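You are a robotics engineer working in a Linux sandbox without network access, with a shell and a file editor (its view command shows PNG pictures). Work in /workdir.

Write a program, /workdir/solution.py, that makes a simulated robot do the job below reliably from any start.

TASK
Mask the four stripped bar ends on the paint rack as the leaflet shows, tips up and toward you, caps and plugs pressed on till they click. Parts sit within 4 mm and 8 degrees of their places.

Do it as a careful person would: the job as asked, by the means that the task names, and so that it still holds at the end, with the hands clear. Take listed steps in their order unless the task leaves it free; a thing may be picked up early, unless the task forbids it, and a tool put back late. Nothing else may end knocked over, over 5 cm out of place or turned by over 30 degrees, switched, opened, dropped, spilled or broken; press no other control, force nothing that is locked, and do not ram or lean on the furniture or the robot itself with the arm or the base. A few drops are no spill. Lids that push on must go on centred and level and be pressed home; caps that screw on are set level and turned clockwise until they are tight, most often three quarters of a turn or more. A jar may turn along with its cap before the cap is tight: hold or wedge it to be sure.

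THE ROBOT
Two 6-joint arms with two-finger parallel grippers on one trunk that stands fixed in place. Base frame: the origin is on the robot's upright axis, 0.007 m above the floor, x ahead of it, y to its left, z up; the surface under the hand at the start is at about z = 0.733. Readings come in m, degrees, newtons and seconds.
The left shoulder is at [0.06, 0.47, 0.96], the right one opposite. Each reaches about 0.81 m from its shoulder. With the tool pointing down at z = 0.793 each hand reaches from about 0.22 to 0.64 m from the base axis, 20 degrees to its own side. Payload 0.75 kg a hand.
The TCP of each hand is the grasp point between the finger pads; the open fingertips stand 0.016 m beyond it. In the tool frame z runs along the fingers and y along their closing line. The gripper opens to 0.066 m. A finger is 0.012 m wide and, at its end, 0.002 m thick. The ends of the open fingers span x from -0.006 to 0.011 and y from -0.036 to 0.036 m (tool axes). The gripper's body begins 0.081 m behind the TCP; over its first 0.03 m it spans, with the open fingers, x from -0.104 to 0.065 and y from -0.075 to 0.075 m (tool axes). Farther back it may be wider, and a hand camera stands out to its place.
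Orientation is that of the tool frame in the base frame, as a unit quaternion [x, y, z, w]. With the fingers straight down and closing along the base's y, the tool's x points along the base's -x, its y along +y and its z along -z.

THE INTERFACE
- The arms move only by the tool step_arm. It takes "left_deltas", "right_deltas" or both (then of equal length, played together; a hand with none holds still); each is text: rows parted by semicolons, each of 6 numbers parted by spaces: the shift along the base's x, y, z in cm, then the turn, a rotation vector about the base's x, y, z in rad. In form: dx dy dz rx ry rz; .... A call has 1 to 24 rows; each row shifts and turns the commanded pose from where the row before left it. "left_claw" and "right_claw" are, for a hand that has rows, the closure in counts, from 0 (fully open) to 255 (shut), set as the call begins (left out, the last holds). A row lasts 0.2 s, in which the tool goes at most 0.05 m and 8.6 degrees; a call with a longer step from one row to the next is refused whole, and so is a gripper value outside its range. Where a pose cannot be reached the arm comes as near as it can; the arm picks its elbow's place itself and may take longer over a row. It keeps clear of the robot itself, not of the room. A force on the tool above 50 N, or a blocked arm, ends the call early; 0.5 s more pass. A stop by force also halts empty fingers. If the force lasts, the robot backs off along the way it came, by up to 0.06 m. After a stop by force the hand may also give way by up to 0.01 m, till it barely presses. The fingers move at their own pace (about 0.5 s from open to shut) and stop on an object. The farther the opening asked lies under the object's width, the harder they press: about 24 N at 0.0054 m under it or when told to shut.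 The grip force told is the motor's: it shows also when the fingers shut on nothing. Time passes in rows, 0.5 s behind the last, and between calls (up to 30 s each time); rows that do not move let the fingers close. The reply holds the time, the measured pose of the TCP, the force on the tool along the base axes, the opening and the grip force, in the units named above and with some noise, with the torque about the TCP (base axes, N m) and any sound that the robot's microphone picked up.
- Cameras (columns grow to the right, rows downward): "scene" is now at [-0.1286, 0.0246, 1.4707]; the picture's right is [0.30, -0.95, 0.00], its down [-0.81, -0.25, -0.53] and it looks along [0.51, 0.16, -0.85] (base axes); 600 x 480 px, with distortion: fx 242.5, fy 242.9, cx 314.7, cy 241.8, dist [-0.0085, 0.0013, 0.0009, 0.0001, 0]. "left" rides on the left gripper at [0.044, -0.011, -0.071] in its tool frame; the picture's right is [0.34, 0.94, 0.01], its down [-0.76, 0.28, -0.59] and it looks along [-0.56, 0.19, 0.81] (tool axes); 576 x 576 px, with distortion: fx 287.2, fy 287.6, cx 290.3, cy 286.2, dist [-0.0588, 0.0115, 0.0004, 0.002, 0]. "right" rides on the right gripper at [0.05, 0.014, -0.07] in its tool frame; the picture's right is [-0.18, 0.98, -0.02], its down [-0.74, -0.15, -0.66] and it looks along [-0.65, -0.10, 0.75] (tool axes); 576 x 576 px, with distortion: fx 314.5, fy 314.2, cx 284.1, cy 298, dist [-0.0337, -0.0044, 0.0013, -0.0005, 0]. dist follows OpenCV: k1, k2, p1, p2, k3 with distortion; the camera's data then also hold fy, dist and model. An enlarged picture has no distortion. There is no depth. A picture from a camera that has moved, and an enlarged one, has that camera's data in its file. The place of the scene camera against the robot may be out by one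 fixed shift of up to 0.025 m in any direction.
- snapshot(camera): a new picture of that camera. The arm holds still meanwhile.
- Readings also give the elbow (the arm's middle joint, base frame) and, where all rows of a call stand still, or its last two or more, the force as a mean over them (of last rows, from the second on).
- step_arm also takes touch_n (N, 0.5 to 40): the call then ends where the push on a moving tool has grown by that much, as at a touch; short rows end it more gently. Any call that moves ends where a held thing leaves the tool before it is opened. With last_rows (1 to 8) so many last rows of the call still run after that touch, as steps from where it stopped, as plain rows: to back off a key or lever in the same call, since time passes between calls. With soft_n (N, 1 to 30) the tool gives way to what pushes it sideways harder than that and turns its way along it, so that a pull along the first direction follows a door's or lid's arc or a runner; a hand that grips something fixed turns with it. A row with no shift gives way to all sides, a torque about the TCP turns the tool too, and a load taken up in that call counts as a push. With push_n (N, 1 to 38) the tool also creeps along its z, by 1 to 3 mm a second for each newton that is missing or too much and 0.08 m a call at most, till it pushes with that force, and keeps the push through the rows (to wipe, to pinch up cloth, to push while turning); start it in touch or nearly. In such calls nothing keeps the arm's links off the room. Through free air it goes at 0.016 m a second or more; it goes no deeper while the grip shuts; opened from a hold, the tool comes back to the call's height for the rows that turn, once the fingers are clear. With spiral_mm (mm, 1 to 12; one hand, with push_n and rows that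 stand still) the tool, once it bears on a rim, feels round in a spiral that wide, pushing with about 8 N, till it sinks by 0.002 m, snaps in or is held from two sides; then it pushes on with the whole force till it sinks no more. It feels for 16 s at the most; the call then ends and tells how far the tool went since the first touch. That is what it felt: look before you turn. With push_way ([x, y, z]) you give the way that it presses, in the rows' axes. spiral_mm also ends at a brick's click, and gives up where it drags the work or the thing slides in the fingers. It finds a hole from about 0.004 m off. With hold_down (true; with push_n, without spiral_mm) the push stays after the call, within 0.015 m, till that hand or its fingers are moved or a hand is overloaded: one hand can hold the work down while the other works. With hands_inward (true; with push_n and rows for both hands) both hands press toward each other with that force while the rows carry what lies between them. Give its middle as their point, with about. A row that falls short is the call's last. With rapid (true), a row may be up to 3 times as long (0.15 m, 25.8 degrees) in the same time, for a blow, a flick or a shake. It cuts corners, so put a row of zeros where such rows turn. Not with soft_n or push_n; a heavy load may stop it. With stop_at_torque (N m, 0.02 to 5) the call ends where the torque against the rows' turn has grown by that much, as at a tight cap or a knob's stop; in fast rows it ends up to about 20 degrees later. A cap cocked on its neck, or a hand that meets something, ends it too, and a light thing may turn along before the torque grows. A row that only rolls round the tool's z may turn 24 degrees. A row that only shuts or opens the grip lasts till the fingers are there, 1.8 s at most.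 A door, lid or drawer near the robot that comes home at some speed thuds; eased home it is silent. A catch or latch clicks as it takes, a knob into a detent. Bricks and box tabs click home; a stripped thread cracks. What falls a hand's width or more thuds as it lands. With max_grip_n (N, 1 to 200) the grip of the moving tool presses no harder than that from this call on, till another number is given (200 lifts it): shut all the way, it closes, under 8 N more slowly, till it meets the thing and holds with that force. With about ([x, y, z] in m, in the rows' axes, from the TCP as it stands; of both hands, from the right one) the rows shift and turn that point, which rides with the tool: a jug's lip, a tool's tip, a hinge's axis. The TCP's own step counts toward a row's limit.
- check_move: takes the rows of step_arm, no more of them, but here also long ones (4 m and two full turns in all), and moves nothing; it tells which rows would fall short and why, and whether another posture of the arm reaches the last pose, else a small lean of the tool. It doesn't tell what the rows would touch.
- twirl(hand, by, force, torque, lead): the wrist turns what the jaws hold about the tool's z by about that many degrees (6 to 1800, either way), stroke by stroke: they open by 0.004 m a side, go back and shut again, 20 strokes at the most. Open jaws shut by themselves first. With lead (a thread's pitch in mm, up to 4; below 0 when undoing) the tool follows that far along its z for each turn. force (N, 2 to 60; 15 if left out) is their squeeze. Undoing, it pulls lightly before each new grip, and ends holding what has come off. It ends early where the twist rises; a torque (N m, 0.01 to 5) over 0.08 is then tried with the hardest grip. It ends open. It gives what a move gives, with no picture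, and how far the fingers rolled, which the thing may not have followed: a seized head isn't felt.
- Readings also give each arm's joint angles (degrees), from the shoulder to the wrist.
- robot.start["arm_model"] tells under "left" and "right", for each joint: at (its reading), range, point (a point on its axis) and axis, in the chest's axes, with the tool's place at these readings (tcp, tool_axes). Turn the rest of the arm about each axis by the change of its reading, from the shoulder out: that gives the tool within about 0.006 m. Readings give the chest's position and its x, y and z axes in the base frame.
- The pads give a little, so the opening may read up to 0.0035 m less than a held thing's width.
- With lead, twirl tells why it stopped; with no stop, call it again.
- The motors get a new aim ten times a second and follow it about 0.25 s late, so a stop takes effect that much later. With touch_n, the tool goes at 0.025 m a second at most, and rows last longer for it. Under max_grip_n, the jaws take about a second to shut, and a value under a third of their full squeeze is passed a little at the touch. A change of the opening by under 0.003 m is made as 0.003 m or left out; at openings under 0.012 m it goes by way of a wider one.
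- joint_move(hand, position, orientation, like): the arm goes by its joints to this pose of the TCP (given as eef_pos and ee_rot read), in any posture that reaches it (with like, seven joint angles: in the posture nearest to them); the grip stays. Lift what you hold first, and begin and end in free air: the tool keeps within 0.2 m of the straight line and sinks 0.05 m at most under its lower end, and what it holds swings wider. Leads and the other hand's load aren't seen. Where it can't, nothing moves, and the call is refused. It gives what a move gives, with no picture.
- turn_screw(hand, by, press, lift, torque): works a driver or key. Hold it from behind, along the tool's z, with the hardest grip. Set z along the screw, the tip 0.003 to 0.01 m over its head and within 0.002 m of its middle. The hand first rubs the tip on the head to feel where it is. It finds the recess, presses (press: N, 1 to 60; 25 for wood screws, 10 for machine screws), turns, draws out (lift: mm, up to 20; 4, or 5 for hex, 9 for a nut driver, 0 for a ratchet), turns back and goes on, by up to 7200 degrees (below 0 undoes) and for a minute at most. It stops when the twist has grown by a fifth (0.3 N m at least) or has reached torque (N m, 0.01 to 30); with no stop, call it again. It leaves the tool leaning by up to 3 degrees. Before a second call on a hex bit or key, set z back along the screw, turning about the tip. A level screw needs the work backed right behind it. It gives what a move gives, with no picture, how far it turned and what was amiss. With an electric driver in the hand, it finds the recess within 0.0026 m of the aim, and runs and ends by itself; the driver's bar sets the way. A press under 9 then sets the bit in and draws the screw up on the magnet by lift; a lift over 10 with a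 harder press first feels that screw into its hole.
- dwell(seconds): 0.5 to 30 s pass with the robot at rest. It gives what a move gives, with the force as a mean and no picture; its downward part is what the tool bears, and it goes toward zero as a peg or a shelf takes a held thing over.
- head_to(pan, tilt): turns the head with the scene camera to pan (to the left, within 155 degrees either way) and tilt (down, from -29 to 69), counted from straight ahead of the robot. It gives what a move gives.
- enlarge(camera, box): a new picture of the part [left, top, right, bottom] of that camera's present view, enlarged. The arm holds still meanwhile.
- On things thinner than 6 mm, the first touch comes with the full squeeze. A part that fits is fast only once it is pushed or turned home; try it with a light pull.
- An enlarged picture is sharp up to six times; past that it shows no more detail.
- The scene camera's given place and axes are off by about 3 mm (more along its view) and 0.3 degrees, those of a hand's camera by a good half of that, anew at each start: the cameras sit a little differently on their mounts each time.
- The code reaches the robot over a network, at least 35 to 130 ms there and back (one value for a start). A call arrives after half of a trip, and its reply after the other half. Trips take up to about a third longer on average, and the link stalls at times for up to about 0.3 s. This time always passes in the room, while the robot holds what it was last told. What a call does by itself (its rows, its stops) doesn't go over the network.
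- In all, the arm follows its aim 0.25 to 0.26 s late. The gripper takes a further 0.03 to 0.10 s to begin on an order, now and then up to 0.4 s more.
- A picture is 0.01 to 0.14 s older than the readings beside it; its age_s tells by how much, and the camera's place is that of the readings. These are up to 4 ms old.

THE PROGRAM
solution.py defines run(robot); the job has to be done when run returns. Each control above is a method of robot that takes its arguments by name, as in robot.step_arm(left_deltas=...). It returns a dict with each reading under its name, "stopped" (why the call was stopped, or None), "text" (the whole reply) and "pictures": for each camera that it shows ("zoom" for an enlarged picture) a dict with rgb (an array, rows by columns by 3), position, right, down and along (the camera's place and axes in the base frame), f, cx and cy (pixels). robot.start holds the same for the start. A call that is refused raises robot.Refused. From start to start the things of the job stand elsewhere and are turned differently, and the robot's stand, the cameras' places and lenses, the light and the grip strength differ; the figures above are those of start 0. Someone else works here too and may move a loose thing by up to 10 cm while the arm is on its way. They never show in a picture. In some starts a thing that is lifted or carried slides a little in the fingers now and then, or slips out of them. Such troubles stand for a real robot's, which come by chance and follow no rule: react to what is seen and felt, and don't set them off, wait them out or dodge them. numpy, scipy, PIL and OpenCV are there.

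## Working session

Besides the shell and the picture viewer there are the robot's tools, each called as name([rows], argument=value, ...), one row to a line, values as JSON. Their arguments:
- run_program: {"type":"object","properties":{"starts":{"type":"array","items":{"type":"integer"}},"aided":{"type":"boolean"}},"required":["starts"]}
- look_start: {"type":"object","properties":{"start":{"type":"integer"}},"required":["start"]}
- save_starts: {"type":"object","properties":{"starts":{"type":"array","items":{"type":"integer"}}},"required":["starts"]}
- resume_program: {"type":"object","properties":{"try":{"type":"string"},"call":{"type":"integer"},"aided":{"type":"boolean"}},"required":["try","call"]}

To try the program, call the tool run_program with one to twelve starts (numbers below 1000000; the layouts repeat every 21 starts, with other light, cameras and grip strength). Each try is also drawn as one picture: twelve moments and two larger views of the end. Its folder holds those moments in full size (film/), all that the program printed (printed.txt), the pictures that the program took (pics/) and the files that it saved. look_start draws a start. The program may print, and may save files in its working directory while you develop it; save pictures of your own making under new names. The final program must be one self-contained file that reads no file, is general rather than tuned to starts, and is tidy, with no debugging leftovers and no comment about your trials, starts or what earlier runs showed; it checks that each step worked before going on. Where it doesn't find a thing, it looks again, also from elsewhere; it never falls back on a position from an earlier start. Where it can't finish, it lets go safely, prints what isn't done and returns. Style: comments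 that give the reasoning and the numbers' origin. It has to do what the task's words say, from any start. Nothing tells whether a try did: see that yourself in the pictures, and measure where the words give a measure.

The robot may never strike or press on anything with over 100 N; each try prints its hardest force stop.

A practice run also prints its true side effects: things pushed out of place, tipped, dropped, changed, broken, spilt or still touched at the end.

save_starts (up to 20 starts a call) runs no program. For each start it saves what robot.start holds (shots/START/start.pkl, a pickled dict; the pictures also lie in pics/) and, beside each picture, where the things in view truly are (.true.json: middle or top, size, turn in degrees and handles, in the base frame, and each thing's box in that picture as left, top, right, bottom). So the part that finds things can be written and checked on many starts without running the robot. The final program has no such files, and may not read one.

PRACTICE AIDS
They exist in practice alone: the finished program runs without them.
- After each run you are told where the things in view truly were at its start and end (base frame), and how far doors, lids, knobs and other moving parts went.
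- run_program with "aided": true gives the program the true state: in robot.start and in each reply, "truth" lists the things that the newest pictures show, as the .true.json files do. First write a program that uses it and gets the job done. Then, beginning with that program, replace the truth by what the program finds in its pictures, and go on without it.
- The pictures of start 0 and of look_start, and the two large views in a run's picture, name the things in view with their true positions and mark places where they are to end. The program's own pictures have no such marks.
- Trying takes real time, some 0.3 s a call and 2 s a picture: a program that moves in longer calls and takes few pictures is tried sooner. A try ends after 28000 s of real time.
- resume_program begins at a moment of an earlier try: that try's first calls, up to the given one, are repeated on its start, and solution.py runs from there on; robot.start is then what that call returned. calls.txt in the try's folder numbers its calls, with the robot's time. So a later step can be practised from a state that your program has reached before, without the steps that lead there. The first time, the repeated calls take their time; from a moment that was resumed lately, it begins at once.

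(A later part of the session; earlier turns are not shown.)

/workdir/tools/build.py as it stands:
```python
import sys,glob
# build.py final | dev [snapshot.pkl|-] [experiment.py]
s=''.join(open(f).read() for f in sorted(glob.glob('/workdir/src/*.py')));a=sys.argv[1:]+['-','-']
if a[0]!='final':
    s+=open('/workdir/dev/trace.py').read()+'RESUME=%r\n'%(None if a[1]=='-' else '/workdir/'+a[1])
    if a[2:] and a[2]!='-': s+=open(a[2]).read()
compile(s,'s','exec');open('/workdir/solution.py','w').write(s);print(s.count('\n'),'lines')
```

```bash
cd /workdir; sed -n '/^PIN/,$p' src/b_shape.py | cut -c1-170 | head -80; ls tmp/*.py | tr '\n' ' '
```

```text
PIN_PITCH, PIN_HEIGHT = 60.8, 26.3
SHOULDER, SPINDLE_HEIGHT, COLLAR_HEIGHT, RING_HEIGHT = 28.8, 70.3, 8.55, 22.8
CAP_HEIGHT, CAP_DEPTH, PLUG_HEIGHT, STEM, PLUG_PITCH = 15.7, 8.3, 26.4, 10.7, 45.1
TUBE_RADIUS, TUBE_HEIGHT, BEND_START, BEND_RADIUS, BEND, TIP_LENGTH = 10.8, 11.6, 68.5, 39.0, 40 * DEG, 25.0
HOLE_FLOOR = 4.8  # a plug in its holder stands this high over the table
TIP_AXIS = np.array([np.cos(BEND), 0, np.sin(BEND)])
ORDER = ("spindle", "collar", "bar", "cap", "plug")  # the leaflet's steps 2 to 6
CLICKING = ("cap", "plug")
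# How far each kind slides along its seat from first touch to home.
TRAVEL = {"spindle": PIN_HEIGHT - 1.5, "collar": SPINDLE_HEIGHT - SHOULDER, "cap": CAP_DEPTH, "plug": STEM,
          "bar": SPINDLE_HEIGHT - SHOULDER - COLLAR_HEIGHT}


def on_bend(angle):
    return np.array([BEND_START + BEND_RADIUS * np.sin(angle), 0, TUBE_HEIGHT + BEND_RADIUS * (1 - np.cos(angle))])


def pin_foot(number):
    return np.array([0, (number - 1.5) * PIN_PITCH, BOARDS["rack"][2]])


def make_shapes():
    spindle = Shape().circles((13.6, 0), (13.6, SHOULDER), (10.55, SHOULDER), (10.55, 68.2), (8.8, SPINDLE_HEIGHT))
    spindle.tube(0, SHOULDER, 13.6).tube(SHOULDER, 68.2, 10.55).tube(67, SPINDLE_HEIGHT, 8.8, outline=False)

    collar = Shape().circles((16, .2), (16, 8.35), (11.9, COLLAR_HEIGHT), (11, 7.6), (11, .95), (11.9, 0))
    collar.tube(.2, 8.35, 16, 11.9).tube(.95, 7.6, 16, 11, outline=False)

    cap = Shape().circles((11.7, 0), (16.05, 0), (16.05, 13.6), (14.6, CAP_HEIGHT))
    cap.tube(0, 13.6, 16.05, 11.7).tube(CAP_DEPTH, CAP_HEIGHT, 14.6, outline=False)

    plug = Shape(2).circles((6.2, 0), (8.2, 1.9), (8.2, STEM), (10.85, STEM), (10.85, 24.9), (9.4, PLUG_HEIGHT))
    plug.tube(1.9, STEM, 8.2).tube(STEM, 24.9, 10.85)
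    plug.tube(0, 3, 6.2, outline=False).tube(24, PLUG_HEIGHT, 9.4, outline=False)

    bar = Shape(3).circles((16, 0), (16, RING_HEIGHT), (10.95, RING_HEIGHT), (10.95, 0))
    bar.tube(0, RING_HEIGHT, 16, 10.95).tube(14, BEND_START, TUBE_RADIUS, origin=TUBE_HEIGHT * EZ, axis=EX)
    bar.tube(3, RING_HEIGHT - 3, 5.5, origin=-18 * EX, outline=False)  # the clamp's ears
    bend = [on_bend(angle) for angle in np.linspace(0, BEND, 5)]
    for a, b in zip(bend, bend[1:]):
        bar.tube(0, np.linalg.norm(b - a), TUBE_RADIUS, origin=a, axis=unit(b - a))
    bar.tube(0, TIP_LENGTH, TUBE_RADIUS, origin=bend[-1], axis=TIP_AXIS)
    bar.spacing = 1.6  # the mouth is what a plug is aimed by
    bar.circles((TUBE_RADIUS, TIP_LENGTH), (8.55, TIP_LENGTH), origin=bend[-1], axis=TIP_AXIS)

    rack = Shape(7).block(*BOARDS["rack"])
    rack.spacing = 2.5
    for number in range(4):
        rack.tube(0, PIN_HEIGHT - 1.5, 3.9, origin=pin_foot(number))
        rack.circles((3.9, PIN_HEIGHT - 1.5), (2.4, PIN_HEIGHT), origin=pin_foot(number))

    holder = Shape(5).block(*BOARDS["holder"])
    return dict(spindle=spindle, collar=collar, bar=bar, cap=cap, plug=plug, rack=rack, holder=holder)


SHAPES = make_shapes()
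CAP_BORE = Shape(1.5).circles((11.3, 0))


tmp/c.py tmp/e.py tmp/e1.py tmp/e2.py tmp/e3.py tmp/e4.py tmp/e5.py tmp/edg.py tmp/f2.py tmp/f3.py tmp/grip_exp.py tmp/l9.py tmp/leaf.py tmp/p2.py tmp/s1.py tmp/s2.py tmp/s3.py tmp/s4.py tmp/sc.py tmp/sysid.py tmp/sysid2.py tmp/t.py tmp/t1.py tmp/t2.py tmp/t3.py tmp/t4.py tmp/v.py tmp/x.py tmp/x0.py tmp/x1.py tmp/x_offpress.py tmp/xbar.py tmp/xkind.py tmp/xslide.py 
```

```bash
cd /workdir; s(){ sed -n $2p runs/$1/say.txt | grep -v " see " | sed 's/  */ /g;s/\[ /[/g;s/ \]/]/g' | cut -c1-135; echo; }; s 050_start1019 382,404;  s 050_start1020 464,479; s 050_start1016 548,561; s 050_start1016 320,333; s 050_start1016 28,35
```

```text
 353 575.5 settle 2 [0.6 0.2 -1.4] [0.1 -0.3 0.1] q [35. 50. 53. -15. 67. 29.]
 355 578.0 slide 26.2/1.9 17.4/2.3
 356 578.0 sight bar2 q 0.45 #34/69 [-0.5 -0.2 1.2] [-1.1 0. -1.]
 356 578.0 held bar2 [-38.9 1.1 34.8] [-0. 0.2 1.] w 19.2
 359 582.0 slide 9.6/1.6 2.9/1.4 -0.4/1.5
 360 582.0 sight bar2 q 0.37 #10/69 [1. -3.3 5.9] [-0.4 4.3 2.1]
 360 582.0 held bar2 [-39.7 3.5 28.5] [0. -0. -0.] w 19.2
 361 584.5 grip 30.6 F [7.8 4.8 1.] w 30.4/0.2
 362 586.9 line [0.5803 -0.1716 0.8713] [-1.5 -1.9 -4.7] [-0.6 0.5 -0.1] F [-0.1 -0.7 -8.7] w 30.4/0.0
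 363 586.9 sight bar2 None None
 363 586.9 sight bar2 None None
 363 586.9 MISHAP the bar doesn't show on its seat
 363 586.9 free_hands
 363 586.9 take_stock
 363 586.9 overview
 364 593.7 travel right [0.3 -0.45 1.058] [-0. 1.6 4.2] [0.1 -0.3 0.2] q [5. -23. 112. 0. 90. 5.] cpu 0.0
 370 593.7 sight bar3 q 0.81 #12/26 [0.1 -0.2 0.1] [-0.2 -0.2 0.1]
 370 593.7 sight bar1 q 0.79 #13/26 [0.5 -0.8 -0.2] [-1.4 0.6 0.1]
 370 593.7 sight bar2 q 0.81 #199/396 [0.4 -0.8 2.] [-0.5 1.3 -0.8]

 417 659.0 sight bar0 q 0.62 #35/69 [-1. 0.6 7.9] [1.9 6.5 -0.3]
 417 659.0 held bar0 [58.7 0.7 50.6] [-0. 0. -0.] w 22.3
 419 662.8 line [0.5264 0.0032 0.866] [1.8 0.9 -2.1] [-0. -0.1 0.] F [0.5 1.2 -8.9] w 22.3/24.5
 420 664.3 line [0.5264 0.0032 0.866] [0.7 0.7 1.6] [-0. -0.2 0.1] F [3.9 -4.6 -8.3] w 22.3/25.2
 421 664.3 sight bar0 q 0.62 #33/69 [-0.1 0.1 -1.6] [-0.1 -1.6 -0.1]
 421 664.3 held bar0 [59.1 0.6 49.9] [-0.2 0.9 -0.2] w 22.3
 422 666.6 line [0.5286 0.0037 0.8649] [-0.8 0.9 -2.8] [-0. -0.2 0.3] F [3.7 -5. 0.1] w 22.3/24.6
 424 669.0 settle 2 [-1.1 -0.6 -0.5] [-0.2 0. -0.2] q [-50. 67. 19. 17. 77. 139.]
 425 669.0 sight bar0 q 0.64 #34/69 [-0.2 0. -0.1] [0.5 -0.1 0.1]
 425 669.0 held bar0 [59.1 0.6 50.] [-0.5 0.8 -0.4] w 22.3
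 427 671.8 settle 2 [1.7 -0.4 8.3] [-0.6 -0.4 0.4] q [-50. 69. 13. 17. 79. 139.]
 427 671.8 MISHAP a pose is out of the left arm's reach
 427 671.8 free_hands
 427 671.8 put_away left bar0

 531 894.5 sight bar0 q 0.65 #11/69 [1.7 1.1 1.1] [0.8 0.2 -0.6]
 531 894.5 held bar0 [-42.8 -2.3 36.1] [0. -0. -0.] w 21.5
 540 908.9 slide 29.1/1.2 28.3/0.8* 23.4/0.6* 13.7/2.8* 12.0/2.9* 8.3/3.3* 5.5/2.6* 5.3/2.4* -11.3/6.6*
 541 908.9 sight bar0 q 0.67 #23/69 [7. 6.8 40.5] [4.6 42.1 -7.9]
 541 908.9 held bar0 [-46.8 -3.1 -5.] [0. -0. 0.] w 21.5
 543 913.7 line [0.5209 0.0834 0.8628] [0.9 -0.3 6.] [-0.3 -0.4 0.4] F [23.7 -24.7 -1.5] w 21.5/27.4
 544 915.5 line [0.5209 0.0834 0.8628] [-0.2 -0.3 -1.] [-0. -0.1 -0.] F [-19.9 21.5 -2.2] w 21.5/27.3
 545 915.5 sight bar0 q 0.71 #35/69 [-1. -0.5 -0.8] [-0.3 -0.6 0.3]
 545 915.5 held bar0 [-47.9 -2.9 -4.9] [-0.1 0.6 -0.1] w 21.5
 545 915.5 MISHAP a pose is out of the left arm's reach
 545 915.5 free_hands
 545 915.5 put_away left bar0

 319 538.7 line [0.5829 0.0166 0.8553] [-1.8 0.7 -2.6] [0.3 0.2 0.2] F [2.5 -2.9 5.4] w 6.4/0.0
 322 542.4 settle 3 [0.4 -0.4 1.6] [0. -0.4 0.3] q [-41. 53. 53. 2. 34. -3.]
 330 554.5 slide 6.7/0.8 4.8/1.6 2.1/2.0 1.6/2.6 2.7/1.4* 1.3/1.4* 2.4/1.0* -2.9/3.9*
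 332 557.9 line [0.5846 0.0158 0.8756] [1.5 -1. -0.9] [-0.1 0.1 0.2] F [-0.1 -0.4 -7.5] w 6.4/0.1
 333 557.9 sight collar3 None None
 333 557.9 sight collar3 None None
 333 557.9 MISHAP the collar doesn't show on its seat
 333 557.9 free_hands
 333 557.9 take_stock
 333 557.9 overview
 334 563.8 travel left [0.3 0.45 1.047] [0.2 -2.2 4.8] [0.1 -0.7 -0.5] q [-5. -23. 114. 0. 88. -5.] cpu 0.0

 35 85.5 line [0.6415 -0.0557 0.7969] [-0.5 0.7 -1.3] [-0.2 0.2 0.] F [-23.3 -15.2 4.4] w 15.9/0.0
 36 87.9 line [0.6415 -0.0556 0.7619] [-0.1 1. -0.1] [-0.2 -0.1 0.4] F [-9.7 -7.1 5.4] w 15.9/0.0
 43 96.3 settle 7 [0.2 0.3 0.5] [-0.1 -0. -0.] q [35. 70. 39. 1. 32. -1.]
 44 98.3 grip 2.4 F [2.8 2.5 3.] w 2.0/0.0
 45 99.3 grip 16.2 F [-8.1 -5.6 2.6] w 15.9/0.0
 46 101.7 line [0.6429 -0.0538 0.8107] [-1.3 -1.6 -4.3] [-0.4 0.1 -0.1] F [1.1 -0.3 -7.1] w 15.9/0.0
 46 101.7 MISHAP the fingers missed the collar
 46 101.7 free_hands
```

```bash
cd /workdir; export OMP_NUM_THREADS=1; head -20 tools/bars.py | cut -c1-200; timeout 100 python tools/bars.py 049 050 | tail -20 | cut -c1-230; s(){ sed -n $2p runs/$1/say.txt | grep -v " see " | sed 's/  */ /g;s/\[ /[/g;s/ \]/]/g' | cut -c1-135; echo; }; s 050_start1016 540,548;  s 050_start1020 452,464
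```

```text
# stats of first entering of bar ends: turn in the fingers by grasp and posture
import re,glob,sys,numpy as np
np.set_printoptions(suppress=True,linewidth=200)
num=lambda s:[float(x) for x in re.findall(r'-?\d+\.?\d*',s)]
R=[]
for f in sorted(sum((glob.glob('/workdir/runs/%s_start*/say.txt'%a) for a in sys.argv[1:]),[])):
    for blk in open(f).read().split('PLAN')[1:]:
        m=re.search(r' mount (\w+) bar\d carry\(\w+ ([\d.]+) pitch (-?\d+)',blk)
        if not m or ' slide ' not in blk: continue
        pre,post=blk[m.end():].split(' slide ',1);held=num(re.findall(r'held bar\d (.*)',pre)[-1])[:3];st=re.findall(r'(\d+) +[\d.]+ +settle (.*)',pre)[-1];s=num(st[1])
        t=re.search(r'sight bar\d q [\d.]+ #\d+/69 (.*)',post)
        if not t: continue
        t=num(t[1]);sl=post.split('\n')[0];see=re.findall(r'see \w+ (.*) wob',pre)[-1]
        R.append((f[14:26],int(st[0]),m[1][0],float(m[2]),int(m[3]),held,s[9],s[11],s[1:4],round(t[4],1),round(t[2],1),sl,see))
for r in R:
    if abs(r[9])>2.5 or '*' in r[11]: print(*r[:-1],'|',re.sub(r'/\d+','',r[-1])[:90])
print(len(R));e=np.array([(r[6],abs(r[9])>3) for r in R])
for a,b in((0,40),(40,50),(50,60),(60,70),(70,180)): k=(e[:,0]>=a)&(e[:,0]<b);print(a,b,k.sum(),e[k,1].sum())
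e=np.array([(r[4],r[5][0]>0,abs(r[9])>3) for r in R])
for s in (0,1): print('ring at +x' if s else 'ring at -x',[(int(p),int(((e[:,0]==p)&(e[:,1]==s)).sum()),int(e[(e[:,0]==p)&(e[:,1]==s),2].sum())) for p in np.unique(e[e[:,1]==s,0])])
050_start102 356 r 1.5 8 [-47.4, -3.6, 31.1] 72.0 52.0 [-0.2, 0.2, 1.1] -0.0 0.0 36.3/1.0 34.3/1.7 32.1/0.3 29.4/1.2 28.0/1.2 28.0/1.4 25.8/0.6* | collar3:83 bar1:85 collar0:84 spindle1:87 rack2:95 spindle3:89 
050_start102 399 l 3.5 -32 [53.2, 0.0, 57.3] 46.0 56.0 [-0.4, 0.2, -1.3] 0.7 1.7 30.5/0.5 27.8/0.4 27.9/1.3 25.8/1.4* | spindle2:84 collar0:81 spindle3:83 bar2:70 bar1:86 rack2:94 bar3:68 collar2:80 collar1:64 
050_start102 458 r 1.4 -24 [47.0, 2.1, 44.5] 60.0 54.0 [-0.3, -0.3, 1.4] -0.9 -0.7 39.4/1.9 33.2/0.8* 23.6/2.0* | collar3:80 bar3:74 spindle1:82 spindle2:70 bar2:59 rack2:95 collar0:79 spindle3:69 spindle
050_start102 488 l 2.5 -32 [42.1, -3.3, 51.2] 56.0 40.0 [-0.1, -0.2, -0.2] -0.8 -0.5 38.2/2.1 32.5/1.8* 27.4/2.4* | bar0:76 plug3:69 plug2:75 collar3:78 spindle2:85 bar1:79 spindle3:74 plug1:79 bar3:70 rack
050_start102 300 l 4.1 -40 [32.7, -3.3, 53.9] 38.0 49.0 [-0.3, 0.7, -0.2] -0.0 0.0 34.3/1.0 34.4/1.1 30.0/1.9* 27.2/0.7* 24.0/1.5* | collar2:81 plug2:77 plug3:75 collar0:86 spindle2:84 spindle3:85 collar3:79 collar1:81 spin
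050_start102 334 r 1.2 16 [-43.4, -1.8, 35.9] 63.0 55.0 [0.7, -0.1, 0.3] -0.1 -0.3 34.1/2.0 33.2/1.7 32.7/1.7 31.9/0.6* 26.8/2.0* 22.9/2.3* | collar3:79 plug1:85 plug2:89 holder3:100 spindle2:86 spindle1:75 collar0:74 bar2:72 
050_start102 409 l 2.1 -32 [40.3, -1.7, 49.5] 52.0 50.0 [0.1, -0.2, -0.5] 0.1 0.1 36.8/2.7 32.9/0.8* 27.4/2.1* 25.5/1.5* | spindle1:84 bar2:74 spindle2:81 bar1:71 collar2:81 bar3:78 collar3:83 rack2:91 collar0:87 
050_start102 273 l 1.2 16 [-41.8, 1.7, 34.8] 57.0 59.0 [-0.1, -0.2, 0.4] -0.0 -0.1 34.5/2.4 29.5/1.4* 27.0/1.5* 24.9/1.0* | collar2:80 collar3:83 collar0:87 spindle0:84 spindle2:84 cap2:74 rack2:92 spindle3:87 bar2
050_start102 378 l 2.6 -16 [48.0, -3.2, 38.5] 48.0 56.0 [-0.3, 0.4, -1.3] -0.0 -0.0 31.9/1.6 31.3/1.4 27.3/1.2* 24.0/1.5* | bar0:80 cap3:75 plug0:83 plug3:80 plug2:79 bar3:68 spindle1:70 collar3:70 holder3:98 spind
050_start102 347 r 2.1 16 [-38.1, -1.5, 35.0] 41.0 66.0 [0.6, 0.5, 1.0] 0.1 0.1 35.5/3.1 26.9/1.4* 22.8/1.1* | collar3:84 spindle3:92 bar0:77 collar1:87 rack2:92 spindle2:84 spindle1:75 bar2:34 collar0
050_start102 376 r 1.2 16 [-37.9, 0.2, 32.2] 51.0 66.0 [-0.1, -0.7, 1.4] 4.6 3.8 33.3/2.4 31.8/2.9 31.9/3.7 31.0/3.4* 31.0/4.0* 30.9/4.0* 25.7/0.0* 17.1/1.9* | spindle2:91 bar3:71 bar2:77 collar0:79 spindle0:84 
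050_start102 407 l 1.5 16 [-38.9, 0.0, 34.1] 46.0 71.0 [0.9, -0.7, -0.1] -0.0 0.1 34.0/3.2 30.0/0.3* 28.7/0.8* 28.0/0.9* 20.7/1.4* | bar3:76 spindle0:95 bar2:84 collar2:77 
99
0 40 4 1.0
40 50 25 0.0
50 60 38 2.0
60 70 27 0.0
70 180 5 0.0
ring at -x [(-16, 1, 0), (-8, 1, 0), (0, 7, 0), (8, 11, 0), (16, 29, 2), (24, 1, 1)]
ring at +x [(-40, 13, 0), (-32, 24, 0), (-24, 6, 0), (-16, 3, 0), (-8, 3, 0)]
 523 886.7 line [0.5211 0.0835 0.8607] [-2.6 1.5 -4.6] [0.8 0.7 0.1] F [23.7 -25.2 -2.7] w 21.5/27.7
 524 887.9 settle 1 [-1. 0.1 -1.5] [0.2 0.2 0.1] q [-45. 57. 38. 17. 81. -48.]
 525 887.9 sight bar0 q 0.66 #11/69 [1.5 1. 1.] [0.8 0.1 -0.5]
 525 887.9 held bar0 [-44.1 -1.4 37.8] [-0.4 0.2 -0.2] w 21.5
 527 890.8 settle 2 [-0.2 0.6 -1.2] [0.2 -0.1 0.1] q [-45. 56. 40. 17. 79. -49.]
 530 894.5 slide 31.7/1.0 28.6/0.0 25.5/0.6
 531 894.5 sight bar0 q 0.65 #11/69 [1.7 1.1 1.1] [0.8 0.2 -0.6]

 407 648.5 line [0.525 0.0025 0.8643] [0.6 1.6 -3.9] [0.4 0.4 0.2] F [5.5 -7.4 3.2] w 22.3/24.3
 408 648.5 sight bar0 q 0.63 #11/69 [-0.6 -0. 1.2] [0.1 0.2 -0.]
 408 648.5 held bar0 [53.6 0.2 56.9] [0. 0.4 0.1] w 22.3
 409 650.6 line [0.5276 0.0041 0.864] [0.7 -1.7 4.2] [-0.1 -0.5 0.] F [5.9 -7.7 -6.5] w 22.3/24.7
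 410 651.8 settle 1 [-2.3 1.2 -5.9] [0.4 0.4 -0.1] q [-51. 55. 45. 23. 57. 130.]
 411 651.8 sight bar0 q 0.61 #34/69 [-0. 0. 0.] [0.3 -0. 0.1]
 411 651.8 held bar0 [53.7 0.1 56.8] [-0.1 0.4 -0.] w 22.3
 412 653.5 settle 1 [-0.3 0.5 -0.7] [-0.2 0.2 -0.1] q [-51. 55. 45. 23. 57. 130.]
 416 659.0 slide 37.5/1.5 32.9/2.6* 31.1/1.6* 25.7/1.3*
 417 659.0 sight bar0 q 0.62 #35/69 [-1. 0.6 7.9] [1.9 6.5 -0.3]
```

```bash
cd /workdir; python tools/build.py final; sed -n 1,40p solution.py; grep -n -i "open(\|pickle\|imwrite\|debug\|truth\|trial\|start [0-9]\|print(" solution.py; python -m pyflakes solution.py 2>&1 | head; awk 'length>130' solution.py | wc -l; cp solution.py tmp/final_051.py
```

```text
2784 lines
"""Mask four bar ends on the paint rack.

The leaflet's order, each step on all four pins: wooden spindle, rubber collar, bar end (square to
the rack, tip up and toward the robot), cap pressed on till it clicks, plug pushed in till it clicks.

The fits leave about 1 mm of play, while the hands lie millimetres and degrees from their readings.
So no move trusts the readings alone:
- Each part has a model, whose outline is fitted to the edges in the pictures. The models' sizes
  are in mm at a common scale of 1; the true scale and the table's height are measured each time.
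- One Kalman filter (World) turns these fits into the poses of all things and the arms' errors.
- A part is lined up by pictures that show both it and its seat, and then eased on. The soft joints
  serve as springs: a force is made by commanding beyond the touch (Arm).
- Grasps and paths are chosen by reach and by clearance from all that is on the table (Planner).
- Each step is checked by sight, grip width and clicks. After a mishap the hands are freed, the
  table is looked over, and the work goes on from what is seen (Job).
"""
from collections import Counter, namedtuple
from contextlib import suppress
from itertools import combinations, permutations, product

import cv2
import numpy as np
from scipy.linalg import block_diag
from scipy.spatial import ConvexHull, cKDTree
from scipy.spatial.transform import Rotation

MM = 1e-3
DEG = np.pi / 180
EX, EY, EZ = np.eye(3)


class Mishap(Exception):
    """A step did not go as planned; the job takes stock and tries again."""


class FellShort(Mishap):
    """The robot found no joint angles for a row, and ended the call there."""


# ---------------------------------------------------------------- geometry
2763:                print("Setback:", mishap)
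2775:        print("Not done: " + "; ".join(faults) if faults else "All four bar ends are masked.")
python3.13: No module named pyflakes
1
```

run_program(starts=[1024,1025,1026,1027,1028,1029,1030,1031,1032,1033,1034,1035])

```text
start 1024: the program ran to its end; ended at 1253 s after 809 calls; force stops 0; side effects: none; picture: runs/051_start1024/film.png
truly, at the start (base frame, m): wooden spindle middle [0.399, 0.188, 0.78], turned -155.0 degrees; masking collar middle [0.334, 0.406, 0.75], turned -172.0 degrees; stripped bar end middle [0.469, 0.35, 0.766], turned -171.0 degrees; wooden spindle middle [0.463, 0.13, 0.78], turned -29.0 degrees; masking collar middle [0.369, 0.312, 0.75], turned 154.0 degrees; stripped bar end middle [0.508, 0.289, 0.766], turned -168.0 degrees; wooden spindle middle [0.386, -0.215, 0.78], turned -112.0 degrees; masking collar middle [0.378, 0.104, 0.75], turned 57.0 degrees; stripped bar end middle [0.3, 0.033, 0.766], turned -85.0 degrees; wooden spindle middle [0.593, -0.197, 0.78], turned 131.0 degrees; masking collar middle [0.415, -0.128, 0.75], turned -14.0 degrees; stripped bar end middle [0.557, -0.144, 0.766], turned 169.0 degrees; masking cap middle [0.264, 0.303, 0.753], turned 144.0 degrees; masking plug middle [0.586, -0.047, 0.763], turned -178.0 degrees; masking cap middle [0.242, 0.352, 0.753], turned 141.0 degrees; masking plug middle [0.542, -0.044, 0.763], turned -154.0 degrees
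truly, at the end (base frame, m): wooden spindle middle [0.552, 0.209, 0.798], turned -155.0 degrees; masking collar middle [0.551, 0.209, 0.796], turned 124.0 degrees; stripped bar end middle [0.509, 0.204, 0.82], turned -174.0 degrees; wooden spindle middle [0.558, 0.149, 0.798], turned -24.0 degrees; masking collar middle [0.565, 0.09, 0.796], turned 97.0 degrees; stripped bar end middle [0.516, 0.145, 0.82], turned -174.0 degrees; masking collar middle [0.558, 0.149, 0.796], turned 76.0 degrees; stripped bar end middle [0.523, 0.085, 0.82], turned -173.0 degrees; stripped bar end middle [0.53, 0.026, 0.82], turned -173.0 degrees; masking cap middle [0.558, 0.149, 0.832], turned -129.0 degrees; masking plug middle [0.438, 0.196, 0.835], turned 96.0 degrees; masking cap middle [0.571, 0.031, 0.832], turned -87.0 degrees; masking plug middle [0.458, 0.017, 0.835], turned -27.0 degrees; masking cap middle [0.565, 0.09, 0.832], turned -139.0 degrees; masking plug middle [0.451, 0.077, 0.835], turned -119.0 degrees; masking cap middle [0.551, 0.209, 0.832], turned 0.0 degrees
All four bar ends are masked.

start 1025: the program ran to its end; ended at 1372 s after 879 calls; force stops 0; side effects: none; picture: runs/051_start1025/film.png
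truly, at the start (base frame, m): wooden spindle middle [0.275, 0.259, 0.778], turned 8.0 degrees; masking collar middle [0.388, 0.069, 0.748], turned 15.0 degrees; stripped bar end middle [0.357, -0.008, 0.764], turned 105.0 degrees; wooden spindle middle [0.44, 0.033, 0.778], turned 178.0 degrees; masking collar middle [0.425, 0.173, 0.748], turned -114.0 degrees; stripped bar end middle [0.465, 0.313, 0.764], turned 18.0 degrees; wooden spindle middle [0.436, -0.124, 0.778], turned -108.0 degrees; masking collar middle [0.478, -0.178, 0.748], turned -95.0 degrees; stripped bar end middle [0.606, -0.087, 0.764], turned -152.0 degrees; wooden spindle middle [0.554, -0.225, 0.778], turned 71.0 degrees; masking collar middle [0.554, -0.054, 0.748], turned -166.0 degrees; stripped bar end middle [0.587, -0.146, 0.764], turned -160.0 degrees; masking cap middle [0.252, 0.355, 0.751], turned 137.0 degrees; masking plug middle [0.568, 0.293, 0.761], turned -165.0 degrees; masking cap middle [0.347, 0.266, 0.751], turned -41.0 degrees; masking plug middle [0.528, 0.273, 0.761], turned -175.0 degrees
truly, at the end (base frame, m): wooden spindle middle [0.573, 0.171, 0.796], turned 67.0 degrees; masking collar middle [0.586, 0.112, 0.795], turned 81.0 degrees; stripped bar end middle [0.544, 0.103, 0.819], turned -168.0 degrees; wooden spindle middle [0.586, 0.112, 0.796], turned -164.0 degrees; masking collar middle [0.573, 0.171, 0.795], turned -110.0 degrees; stripped bar end middle [0.531, 0.161, 0.819], turned -168.0 degrees; wooden spindle middle [0.599, 0.053, 0.796], turned -100.0 degrees; masking collar middle [0.613, -0.006, 0.795], turned -76.0 degrees; stripped bar end middle [0.57, -0.016, 0.819], turned -166.0 degrees; wooden spindle middle [0.612, -0.006,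 0.796], turned 77.0 degrees; masking collar middle [0.599, 0.053, 0.795], turned -149.0 degrees; stripped bar end middle [0.557, 0.044, 0.818], turned -167.0 degrees; masking cap middle [0.585, 0.112, 0.831], turned -27.0 degrees; masking plug middle [0.499, -0.032, 0.833], turned -172.0 degrees; masking cap middle [0.572, 0.17, 0.831], turned -103.0 degrees; masking plug middle [0.486, 0.028, 0.833], turned 60.0 degrees
Setback: the bar doesn't show on its seat
Setback: a pose is out of the right arm's reach
Setback: the fingers missed the cap
All four bar ends are masked.

start 1026: the program ran to its end; ended at 1262 s after 822 calls; force stops 0; side effects: none; picture: runs/051_start1026/film.png
truly, at the start (base frame, m): wooden spindle middle [0.381, 0.113, 0.786], turned 167.0 degrees; masking collar middle [0.515, 0.112, 0.753], turned 177.0 degrees; stripped bar end middle [0.495, 0.318, 0.77], turned -154.0 degrees; wooden spindle middle [0.389, 0.171, 0.786], turned -164.0 degrees; masking collar middle [0.397, -0.029, 0.753], turned -156.0 degrees; stripped bar end middle [0.519, 0.21, 0.77], turned 174.0 degrees; wooden spindle middle [0.417, 0.064, 0.786], turned -96.0 degrees; masking collar middle [0.475, 0.16, 0.753], turned 19.0 degrees; stripped bar end middle [0.528, -0.129, 0.77], turned -177.0 degrees; wooden spindle middle [0.534, -0.078, 0.786], turned -82.0 degrees; masking collar middle [0.685, -0.25, 0.753], turned -71.0 degrees; stripped bar end middle [0.537, -0.205, 0.77], turned 177.0 degrees; masking cap middle [0.322, 0.26, 0.757], turned 142.0 degrees; masking plug middle [0.309, 0.152, 0.768], turned -148.0 degrees; masking cap middle [0.503, -0.006, 0.757], turned -102.0 degrees; masking plug middle [0.311,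 0.104, 0.768], turned 130.0 degrees
truly, at the end (base frame, m): wooden spindle middle [0.574, 0.022, 0.804], turned 97.0 degrees; masking collar middle [0.567, 0.086, 0.803], turned 167.0 degrees; stripped bar end middle [0.515, 0.145, 0.828], turned -175.0 degrees; wooden spindle middle [0.56, 0.149, 0.804], turned -151.0 degrees; masking collar middle [0.574, 0.022, 0.803], turned -104.0 degrees; stripped bar end middle [0.522, 0.081, 0.828], turned -175.0 degrees; wooden spindle middle [0.567, 0.086, 0.804], turned -69.0 degrees; masking collar middle [0.56, 0.149, 0.803], turned 3.0 degrees; stripped bar end middle [0.529, 0.017, 0.828], turned -174.0 degrees; wooden spindle middle [0.582, -0.041, 0.804], turned -68.0 degrees; masking collar middle [0.582, -0.041, 0.803], turned -82.0 degrees; stripped bar end middle [0.536, -0.046, 0.828], turned -174.0 degrees; masking cap middle [0.56, 0.149, 0.841], turned -152.0 degrees; masking plug middle [0.446, 0.073, 0.844], turned 95.0 degrees; masking cap middle [0.567, 0.086, 0.841], turned -100.0 degrees; masking plug middle [0.439, 0.137, 0.844], turned 15.0 degrees
All four bar ends are masked.

start 1027: the program ran to its end; ended at 1256 s after 792 calls; force stops 0; side effects: none; picture: runs/051_start1027/film.png
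truly, at the start (base frame, m): wooden spindle middle [0.269, 0.189, 0.774], turned 2.0 degrees; masking collar middle [0.298, 0.3, 0.743], turned -157.0 degrees; stripped bar end middle [0.471, 0.369, 0.759], turned -167.0 degrees; wooden spindle middle [0.348, 0.31, 0.774], turned -75.0 degrees; masking collar middle [0.251, 0.371, 0.743], turned 81.0 degrees; stripped bar end middle [0.477, 0.28, 0.759], turned 172.0 degrees; wooden spindle middle [0.379, -0.167, 0.774], turned -180.0 degrees; masking collar middle [0.465, 0.142, 0.743], turned -47.0 degrees; stripped bar end middle [0.546, -0.038, 0.759], turned -165.0 degrees; wooden spindle middle [0.478, 0.07, 0.774], turned 83.0 degrees; masking collar middle [0.448, 0.222, 0.743], turned -27.0 degrees; stripped bar end middle [0.546, -0.125, 0.759], turned -166.0 degrees; masking cap middle [0.315, 0.233, 0.746], turned 130.0 degrees; masking plug middle [0.286, 0.112, 0.757], turned 84.0 degrees; masking cap middle [0.411, 0.147, 0.746], turned 55.0 degrees; masking plug middle [0.286, 0.066, 0.757], turned 71.0 degrees
truly, at the end (base frame, m): wooden spindle middle [0.526, 0.224, 0.793], turned 29.0 degrees; masking collar middle [0.526, 0.225, 0.791], turned -165.0 degrees; stripped bar end middle [0.483, 0.217, 0.815], turned -171.0 degrees; wooden spindle middle [0.537, 0.163, 0.793], turned -79.0 degrees; masking collar middle [0.558, 0.041, 0.791], turned -50.0 degrees; stripped bar end middle [0.493, 0.156, 0.815], turned -170.0 degrees; wooden spindle middle [0.558, 0.041, 0.793], turned 159.0 degrees; masking collar middle [0.548, 0.102, 0.791], turned -63.0 degrees; stripped bar end middle [0.504, 0.095, 0.815], turned -170.0 degrees; wooden spindle middle [0.547, 0.102, 0.793], turned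 81.0 degrees; masking collar middle [0.537, 0.163, 0.791], turned -18.0 degrees; stripped bar end middle [0.514, 0.033, 0.815], turned -170.0 degrees; masking cap middle [0.536, 0.163, 0.828], turned 98.0 degrees; masking plug middle [0.409, 0.204, 0.83], turned -37.0 degrees; masking cap middle [0.526, 0.224, 0.828], turned 62.0 degrees; masking plug middle [0.43, 0.082, 0.831], turned -49.0 degrees
All four bar ends are masked.

start 1028: the program ran to its end; ended at 1367 s after 856 calls; force stops 0; side effects: none; picture: runs/051_start1028/film.png
truly, at the start (base frame, m): wooden spindle middle [0.346, 0.127, 0.778], turned 83.0 degrees; masking collar middle [0.426, -0.087, 0.744], turned -20.0 degrees; stripped bar end middle [0.543, 0.102, 0.762], turned -160.0 degrees; wooden spindle middle [0.412, 0.222, 0.778], turned 25.0 degrees; masking collar middle [0.468, -0.055, 0.744], turned -64.0 degrees; stripped bar end middle [0.323, -0.025, 0.762], turned -88.0 degrees; wooden spindle middle [0.338, -0.194, 0.778], turned -33.0 degrees; masking collar middle [0.398, 0.084, 0.744], turned 107.0 degrees; stripped bar end middle [0.527, -0.25, 0.762], turned 161.0 degrees; wooden spindle middle [0.297, -0.341, 0.778], turned 167.0 degrees; masking collar middle [0.369, -0.329, 0.744], turned -153.0 degrees; stripped bar end middle [0.546, -0.338, 0.762], turned -173.0 degrees; masking cap middle [0.341, 0.222, 0.748], turned 127.0 degrees; masking plug middle [0.613, 0.198, 0.759], turned -28.0 degrees; masking cap middle [0.542, -0.03, 0.748], turned 129.0 degrees; masking plug middle [0.564, 0.197, 0.759], turned -125.0 degrees
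truly, at the end (base frame, m): wooden spindle middle [0.597, -0.11, 0.798], turned 51.0 degrees; masking collar middle [0.598, 0.023, 0.796], turned 38.0 degrees; stripped bar end middle [0.551, 0.024, 0.823], turned 180.0 degrees; wooden spindle middle [0.598, 0.024, 0.798], turned -16.0 degrees; masking collar middle [0.596, -0.177, 0.796], turned -76.0 degrees; stripped bar end middle [0.549, -0.109, 0.823], turned 180.0 degrees; wooden spindle middle [0.596, -0.177, 0.798], turned -2.0 degrees; masking collar middle [0.597, -0.11, 0.796], turned 81.0 degrees; stripped bar end middle [0.55, -0.042, 0.823], turned 180.0 degrees; stripped bar end middle [0.548, -0.177, 0.823], turned 180.0 degrees; masking cap middle [0.598, 0.024, 0.836], turned 103.0 degrees; masking plug middle [0.469, -0.109, 0.84], turned -38.0 degrees; masking cap middle [0.596, -0.11, 0.836], turned 134.0 degrees; masking plug middle [0.468, -0.176, 0.839], turned 89.0 degrees; masking cap middle [0.595, -0.177, 0.836], turned 164.0 degrees; masking plug middle [0.47, 0.025, 0.84], turned 121.0 degrees
All four bar ends are masked.

start 1029: the program ran to its end; ended at 1207 s after 776 calls; force stops 0; side effects: none; picture: runs/051_start1029/film.png
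truly, at the start (base frame, m): wooden spindle middle [0.478, 0.197, 0.77], turned -17.0 degrees; masking collar middle [0.247, 0.393, 0.738], turned 27.0 degrees; stripped bar end middle [0.471, 0.433, 0.755], turned -172.0 degrees; wooden spindle middle [0.535, 0.506, 0.77], turned -45.0 degrees; masking collar middle [0.309, -0.102, 0.738], turned -66.0 degrees; stripped bar end middle [0.479, 0.366, 0.755], turned -163.0 degrees; wooden spindle middle [0.462, 0.096, 0.77], turned 179.0 degrees; masking collar middle [0.421, 0.221, 0.738], turned 52.0 degrees; stripped bar end middle [0.318, 0.243, 0.755], turned -107.0 degrees; wooden spindle middle [0.34, -0.053, 0.77], turned -74.0 degrees; masking collar middle [0.396, -0.133, 0.738], turned -38.0 degrees; stripped bar end middle [0.52, -0.068, 0.755], turned 174.0 degrees; masking cap middle [0.273, 0.47, 0.741], turned 168.0 degrees; masking plug middle [0.576, 0.023, 0.752], turned -91.0 degrees; masking cap middle [0.289, -0.011, 0.741], turned 15.0 degrees; masking plug middle [0.53, 0.012, 0.752], turned 173.0 degrees
truly, at the end (base frame, m): wooden spindle middle [0.537, 0.276, 0.789], turned -3.0 degrees; masking collar middle [0.537, 0.276, 0.787], turned 3.0 degrees; stripped bar end middle [0.492, 0.27, 0.812], turned -172.0 degrees; wooden spindle middle [0.546, 0.214, 0.789], turned -78.0 degrees; stripped bar end middle [0.511, 0.144, 0.812], turned -172.0 degrees; wooden spindle middle [0.555, 0.151, 0.789], turned 180.0 degrees; masking collar middle [0.546, 0.213, 0.787], turned 60.0 degrees; stripped bar end middle [0.501, 0.207, 0.812], turned -172.0 degrees; stripped bar end middle [0.52, 0.081, 0.812], turned -172.0 degrees; masking cap middle [0.536, 0.276, 0.825], turned 176.0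 degrees; masking plug middle [0.425, 0.196, 0.828], turned -179.0 degrees; masking cap middle [0.554, 0.15, 0.825], turned 47.0 degrees; masking plug middle [0.444, 0.07, 0.827], turned 122.0 degrees; masking cap middle [0.564, 0.088, 0.825], turned -29.0 degrees; masking plug middle [0.435, 0.133, 0.828], turned -9.0 degrees; masking cap middle [0.545, 0.214, 0.825], turned 179.0 degrees
All four bar ends are masked.

start 1030: the program ran to its end; ended at 1324 s after 873 calls; force stops 0; side effects: none; picture: runs/051_start1030/film.png
truly, at the start (base frame, m): wooden spindle middle [0.621, 0.413, 0.775], turned -107.0 degrees; masking collar middle [0.493, 0.056, 0.745], turned 154.0 degrees; stripped bar end middle [0.471, 0.345, 0.761], turned 175.0 degrees; wooden spindle middle [0.474, 0.199, 0.775], turned -11.0 degrees; masking collar middle [0.369, -0.151, 0.745], turned -90.0 degrees; stripped bar end middle [0.276, 0.138, 0.761], turned -95.0 degrees; wooden spindle middle [0.416, -0.242, 0.775], turned -38.0 degrees; masking collar middle [0.323, -0.2, 0.745], turned -65.0 degrees; stripped bar end middle [0.499, 0.275, 0.761], turned 17.0 degrees; wooden spindle middle [0.348, 0.136, 0.775], turned 141.0 degrees; masking collar middle [0.406, 0.092, 0.745], turned -89.0 degrees; stripped bar end middle [0.537, -0.049, 0.761], turned -8.0 degrees; masking cap middle [0.359, 0.265, 0.749], turned 95.0 degrees; masking plug middle [0.578, -0.117, 0.758], turned -131.0 degrees; masking cap middle [0.296, 0.358, 0.749], turned 90.0 degrees; masking plug middle [0.536, -0.127, 0.758], turned -36.0 degrees
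truly, at the end (base frame, m): wooden spindle middle [0.563, 0.084, 0.792], turned -151.0 degrees; masking collar middle [0.557, 0.141, 0.791], turned 156.0 degrees; stripped bar end middle [0.516, 0.138, 0.813], turned -175.0 degrees; wooden spindle middle [0.557, 0.142, 0.792], turned -6.0 degrees; stripped bar end middle [0.521, 0.08, 0.813], turned -175.0 degrees; stripped bar end middle [0.511, 0.196, 0.813], turned -175.0 degrees; wooden spindle middle [0.552, 0.2, 0.792], turned 158.0 degrees; masking collar middle [0.552, 0.199, 0.791], turned -80.0 degrees; stripped bar end middle [0.526, 0.022, 0.813], turned -175.0 degrees; masking cap middle [0.567, 0.025, 0.825], turned 51.0 degrees; masking plug middle [0.441, 0.189, 0.828], turned 127.0 degrees; masking cap middle [0.552, 0.2, 0.825], turned 4.0 degrees; masking plug middle [0.456, 0.015, 0.827], turned 104.0 degrees; masking cap middle [0.557, 0.141, 0.825], turned -50.0 degrees; masking plug middle [0.451, 0.075, 0.828], turned -65.0 degrees; masking cap middle [0.562, 0.083, 0.825], turned 29.0 degrees
All four bar ends are masked.

start 1031: the program ran to its end; ended at 1135 s after 747 calls; force stops 0; side effects: none; picture: runs/051_start1031/film.png
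truly, at the start (base frame, m): wooden spindle middle [0.314, 0.245, 0.77], turned 38.0 degrees; masking collar middle [0.529, -0.008, 0.741], turned 127.0 degrees; stripped bar end middle [0.56, 0.305, 0.756], turned -171.0 degrees; wooden spindle middle [0.698, 0.3, 0.77], turned 176.0 degrees; masking collar middle [0.366, -0.164, 0.741], turned 105.0 degrees; stripped bar end middle [0.572, 0.209, 0.756], turned -179.0 degrees; wooden spindle middle [0.346, -0.265, 0.77], turned 69.0 degrees; masking collar middle [0.462, -0.262, 0.741], turned -163.0 degrees; stripped bar end middle [0.581, -0.146, 0.756], turned 169.0 degrees; wooden spindle middle [0.463, -0.197, 0.77], turned 145.0 degrees; masking collar middle [0.561, 0.148, 0.741], turned -79.0 degrees; stripped bar end middle [0.591, -0.223, 0.756], turned 176.0 degrees; masking cap middle [0.445, 0.06, 0.744], turned -155.0 degrees; masking plug middle [0.334, 0.097, 0.754], turned 4.0 degrees; masking cap middle [0.547, -0.066, 0.744], turned -37.0 degrees; masking plug middle [0.345, 0.056, 0.754], turned -92.0 degrees
truly, at the end (base frame, m): wooden spindle middle [0.62, 0.076, 0.787], turned 10.0 degrees; stripped bar end middle [0.575, 0.131, 0.808], turned -176.0 degrees; wooden spindle middle [0.616, 0.134, 0.787], turned 161.0 degrees; stripped bar end middle [0.579, 0.073, 0.808], turned -176.0 degrees; stripped bar end middle [0.583, 0.016, 0.808], turned -176.0 degrees; masking collar middle [0.616, 0.134, 0.786], turned -103.0 degrees; stripped bar end middle [0.587, -0.042, 0.808], turned -177.0 degrees; masking cap middle [0.615, 0.134, 0.82], turned -126.0 degrees; masking plug middle [0.513, 0.011, 0.823], turned -102.0 degrees; masking cap middle [0.627, -0.039, 0.82], turned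 -60.0 degrees; masking plug middle [0.506, 0.127, 0.823], turned 137.0 degrees; masking cap middle [0.623, 0.019, 0.82], turned 144.0 degrees; masking plug middle [0.509, 0.068, 0.823], turned -92.0 degrees; masking cap middle [0.619, 0.076, 0.82], turned 150.0 degrees; masking plug middle [0.518, -0.046, 0.823], turned 92.0 degrees; jig spigot middle [0.319, 0.474, 0.765], turned -86.0 degrees
All four bar ends are masked.

start 1032: the program ran to its end; ended at 1380 s after 844 calls; force stops 0; side effects: none; picture: runs/051_start1032/film.png
truly, at the start (base frame, m): wooden spindle middle [0.352, 0.179, 0.784], turned -127.0 degrees; masking collar middle [0.419, -0.23, 0.754], turned 101.0 degrees; stripped bar end middle [0.593, 0.113, 0.769], turned 178.0 degrees; wooden spindle middle [0.496, -0.209, 0.784], turned 159.0 degrees; masking collar middle [0.495, -0.028, 0.754], turned -85.0 degrees; stripped bar end middle [0.584, 0.037, 0.769], turned 164.0 degrees; wooden spindle middle [0.449, -0.447, 0.784], turned 128.0 degrees; masking collar middle [0.361, -0.317, 0.754], turned -163.0 degrees; stripped bar end middle [0.508, -0.291, 0.769], turned -171.0 degrees; wooden spindle middle [0.405, -0.054, 0.784], turned 26.0 degrees; masking collar middle [0.393, 0.136, 0.754], turned 161.0 degrees; stripped bar end middle [0.491, -0.363, 0.769], turned 164.0 degrees; masking cap middle [0.418, 0.229, 0.757], turned 86.0 degrees; masking plug middle [0.345, -0.026, 0.767], turned -173.0 degrees; masking cap middle [0.524, 0.165, 0.757], turned 59.0 degrees; masking plug middle [0.339, -0.068, 0.767], turned 142.0 degrees
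truly, at the end (base frame, m): wooden spindle middle [0.606, -0.033, 0.801], turned -118.0 degrees; stripped bar end middle [0.565, -0.027, 0.822], turned 172.0 degrees; wooden spindle middle [0.59, -0.148, 0.801], turned 179.0 degrees; masking collar middle [0.598, -0.091, 0.799], turned -68.0 degrees; stripped bar end middle [0.557, -0.085, 0.822], turned 172.0 degrees; masking collar middle [0.59, -0.148, 0.799], turned -105.0 degrees; stripped bar end middle [0.541, -0.2, 0.822], turned 173.0 degrees; wooden spindle middle [0.598, -0.091, 0.801], turned -22.0 degrees; masking collar middle [0.606, -0.033, 0.799], turned 153.0 degrees; stripped bar end middle [0.549, -0.142, 0.822], turned 172.0 degrees; masking cap middle [0.589, -0.148, 0.834], turned 52.0 degrees; masking plug middle [0.479, -0.132, 0.837], turned -76.0 degrees; masking cap middle [0.605, -0.033, 0.834], turned -29.0 degrees; masking plug middle [0.496, -0.017, 0.837], turned -101.0 degrees; masking cap middle [0.581, -0.206, 0.834], turned 52.0 degrees; masking plug middle [0.488, -0.075, 0.837], turned -93.0 degrees
Setback: the fingers missed the cap
Setback: a pose is out of the left arm's reach
All four bar ends are masked.

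start 1033: the program ran to its end; ended at 1190 s after 765 calls; force stops 0; side effects: none; picture: runs/051_start1033/film.png
truly, at the start (base frame, m): wooden spindle middle [0.466, 0.162, 0.776], turned -73.0 degrees; masking collar middle [0.412, -0.039, 0.746], turned -91.0 degrees; stripped bar end middle [0.576, 0.122, 0.762], turned 152.0 degrees; wooden spindle middle [0.402, 0.171, 0.776], turned 76.0 degrees; masking collar middle [0.48, -0.042, 0.746], turned -133.0 degrees; stripped bar end middle [0.563, 0.028, 0.762], turned 155.0 degrees; wooden spindle middle [0.427, -0.416, 0.776], turned -24.0 degrees; masking collar middle [0.438, -0.229, 0.746], turned 1.0 degrees; stripped bar end middle [0.492, -0.294, 0.762], turned 180.0 degrees; wooden spindle middle [0.426, -0.184, 0.776], turned 21.0 degrees; masking collar middle [0.407, -0.142, 0.746], turned -55.0 degrees; stripped bar end middle [0.472, -0.375, 0.762], turned 166.0 degrees; masking cap middle [0.472, -0.118, 0.749], turned 96.0 degrees; masking plug middle [0.354, 0.044, 0.759], turned 128.0 degrees; masking cap middle [0.314, -0.299, 0.749], turned 33.0 degrees; masking plug middle [0.338, 0.002, 0.759], turned -89.0 degrees
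truly, at the end (base frame, m): wooden spindle middle [0.599, -0.055, 0.794], turned -154.0 degrees; masking collar middle [0.588, -0.115, 0.793], turned -140.0 degrees; stripped bar end middle [0.546, -0.106, 0.816], turned 170.0 degrees; wooden spindle middle [0.588, -0.114, 0.794], turned 61.0 degrees; masking collar middle [0.599, -0.055, 0.793], turned -112.0 degrees; stripped bar end middle [0.557, -0.047, 0.816], turned 169.0 degrees; wooden spindle middle [0.566, -0.233, 0.794], turned -5.0 degrees; masking collar middle [0.566, -0.233, 0.793], turned -21.0 degrees; stripped bar end middle [0.535, -0.166, 0.816], turned 169.0 degrees; wooden spindle middle [0.577, -0.174, 0.794], turned 29.0 degrees; masking collar middle [0.577, -0.174, 0.793], turned -48.0 degrees; stripped bar end middle [0.523, -0.225, 0.817], turned 170.0 degrees; masking cap middle [0.576, -0.174, 0.829], turned 56.0 degrees; masking plug middle [0.452, -0.212, 0.832], turned -116.0 degrees; masking cap middle [0.587, -0.114, 0.829], turned 97.0 degrees; masking plug middle [0.485, -0.033, 0.831], turned 31.0 degrees
All four bar ends are masked.

start 1034: the program ran to its end; ended at 1334 s after 910 calls; force stops 0; side effects: none; picture: runs/051_start1034/film.png
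truly, at the start (base frame, m): wooden spindle middle [0.329, 0.268, 0.777], turned -139.0 degrees; masking collar middle [0.468, 0.184, 0.747], turned 175.0 degrees; stripped bar end middle [0.559, 0.353, 0.762], turned 179.0 degrees; wooden spindle middle [0.397, 0.426, 0.777], turned 120.0 degrees; masking collar middle [0.541, 0.051, 0.747], turned 153.0 degrees; stripped bar end middle [0.556, 0.28, 0.762], turned 168.0 degrees; wooden spindle middle [0.466, 0.139, 0.777], turned -157.0 degrees; masking collar middle [0.365, -0.127, 0.747], turned -124.0 degrees; stripped bar end middle [0.584, -0.076, 0.762], turned 180.0 degrees; wooden spindle middle [0.454, -0.087, 0.777], turned 42.0 degrees; masking collar middle [0.411, 0.236, 0.747], turned -170.0 degrees; stripped bar end middle [0.427, 0.064, 0.762], turned -90.0 degrees; masking cap middle [0.511, 0.22, 0.75], turned -131.0 degrees; masking plug middle [0.659, -0.126, 0.76], turned -87.0 degrees; masking cap middle [0.566, -0.019, 0.75], turned -41.0 degrees; masking plug middle [0.618, -0.139, 0.76], turned 4.0 degrees
truly, at the end (base frame, m): wooden spindle middle [0.62, 0.151, 0.794], turned 172.0 degrees; masking collar middle [0.616, 0.209, 0.792], turned 151.0 degrees; stripped bar end middle [0.575, 0.207, 0.815], turned -176.0 degrees; wooden spindle middle [0.616, 0.209, 0.794], turned 153.0 degrees; stripped bar end middle [0.579, 0.148, 0.815], turned -177.0 degrees; wooden spindle middle [0.628, 0.035, 0.794], turned -132.0 degrees; masking collar middle [0.624, 0.093, 0.792], turned -113.0 degrees; stripped bar end middle [0.587, 0.031, 0.815], turned -175.0 degrees; wooden spindle middle [0.624, 0.093, 0.794], turned 46.0 degrees; masking collar middle [0.628, 0.035, 0.792], turned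 -174.0 degrees; stripped bar end middle [0.583, 0.09, 0.815], turned -175.0 degrees; masking cap middle [0.623, 0.093, 0.827], turned -175.0 degrees; masking plug middle [0.508, 0.143, 0.829], turned -168.0 degrees; masking cap middle [0.628, 0.035, 0.827], turned -86.0 degrees; masking plug middle [0.504, 0.202, 0.829], turned 89.0 degrees; masking cap middle [0.619, 0.151, 0.827], turned -128.0 degrees
All four bar ends are masked.

start 1035: the program ran to its end; ended at 1374 s after 921 calls; force stops 0; side effects: none; picture: runs/051_start1035/film.png
truly, at the start (base frame, m): wooden spindle middle [0.336, 0.1, 0.78], turned 65.0 degrees; masking collar middle [0.517, -0.122, 0.747], turned -109.0 degrees; stripped bar end middle [0.551, 0.151, 0.765], turned 174.0 degrees; wooden spindle middle [0.423, 0.136, 0.78], turned 173.0 degrees; masking collar middle [0.322, -0.222, 0.747], turned 147.0 degrees; stripped bar end middle [0.573, 0.087, 0.765], turned -177.0 degrees; wooden spindle middle [0.394, -0.189, 0.78], turned 170.0 degrees; masking collar middle [0.321, -0.323, 0.747], turned -79.0 degrees; stripped bar end middle [0.53, -0.26, 0.765], turned 158.0 degrees; wooden spindle middle [0.518, -0.446, 0.78], turned -28.0 degrees; masking collar middle [0.471, -0.057, 0.747], turned -151.0 degrees; stripped bar end middle [0.53, -0.362, 0.765], turned -174.0 degrees; masking cap middle [0.394, 0.033, 0.751], turned 132.0 degrees; masking plug middle [0.297, -0.012, 0.762], turned -94.0 degrees; masking cap middle [0.477, -0.184, 0.751], turned 14.0 degrees; masking plug middle [0.295, -0.06, 0.762], turned -157.0 degrees
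truly, at the end (base frame, m): wooden spindle middle [0.594, -0.064, 0.799], turned 37.0 degrees; masking collar middle [0.591, -0.129, 0.798], turned -104.0 degrees; stripped bar end middle [0.548, -0.061, 0.823], turned 177.0 degrees; wooden spindle middle [0.598, 0.001, 0.799], turned 178.0 degrees; masking collar middle [0.594, -0.063, 0.798], turned 171.0 degrees; stripped bar end middle [0.552, 0.003, 0.823], turned 177.0 degrees; wooden spindle middle [0.587, -0.193, 0.799], turned 162.0 degrees; stripped bar end middle [0.545, -0.126, 0.823], turned 177.0 degrees; masking collar middle [0.598, 0.001, 0.798], turned 177.0 degrees; stripped bar end middle [0.541, -0.19, 0.823], turned 178.0 degrees; masking cap middle [0.589, -0.128, 0.836], turned 112.0 degrees; masking plug middle [0.466, -0.121, 0.838], turned 32.0 degrees; masking cap middle [0.597, 0.001, 0.836], turned 38.0 degrees; masking plug middle [0.474, 0.008, 0.837], turned -56.0 degrees; masking cap middle [0.593, -0.064, 0.836], turned 157.0 degrees; masking plug middle [0.47, -0.057, 0.84], turned -31.0 degrees
All four bar ends are masked.
```

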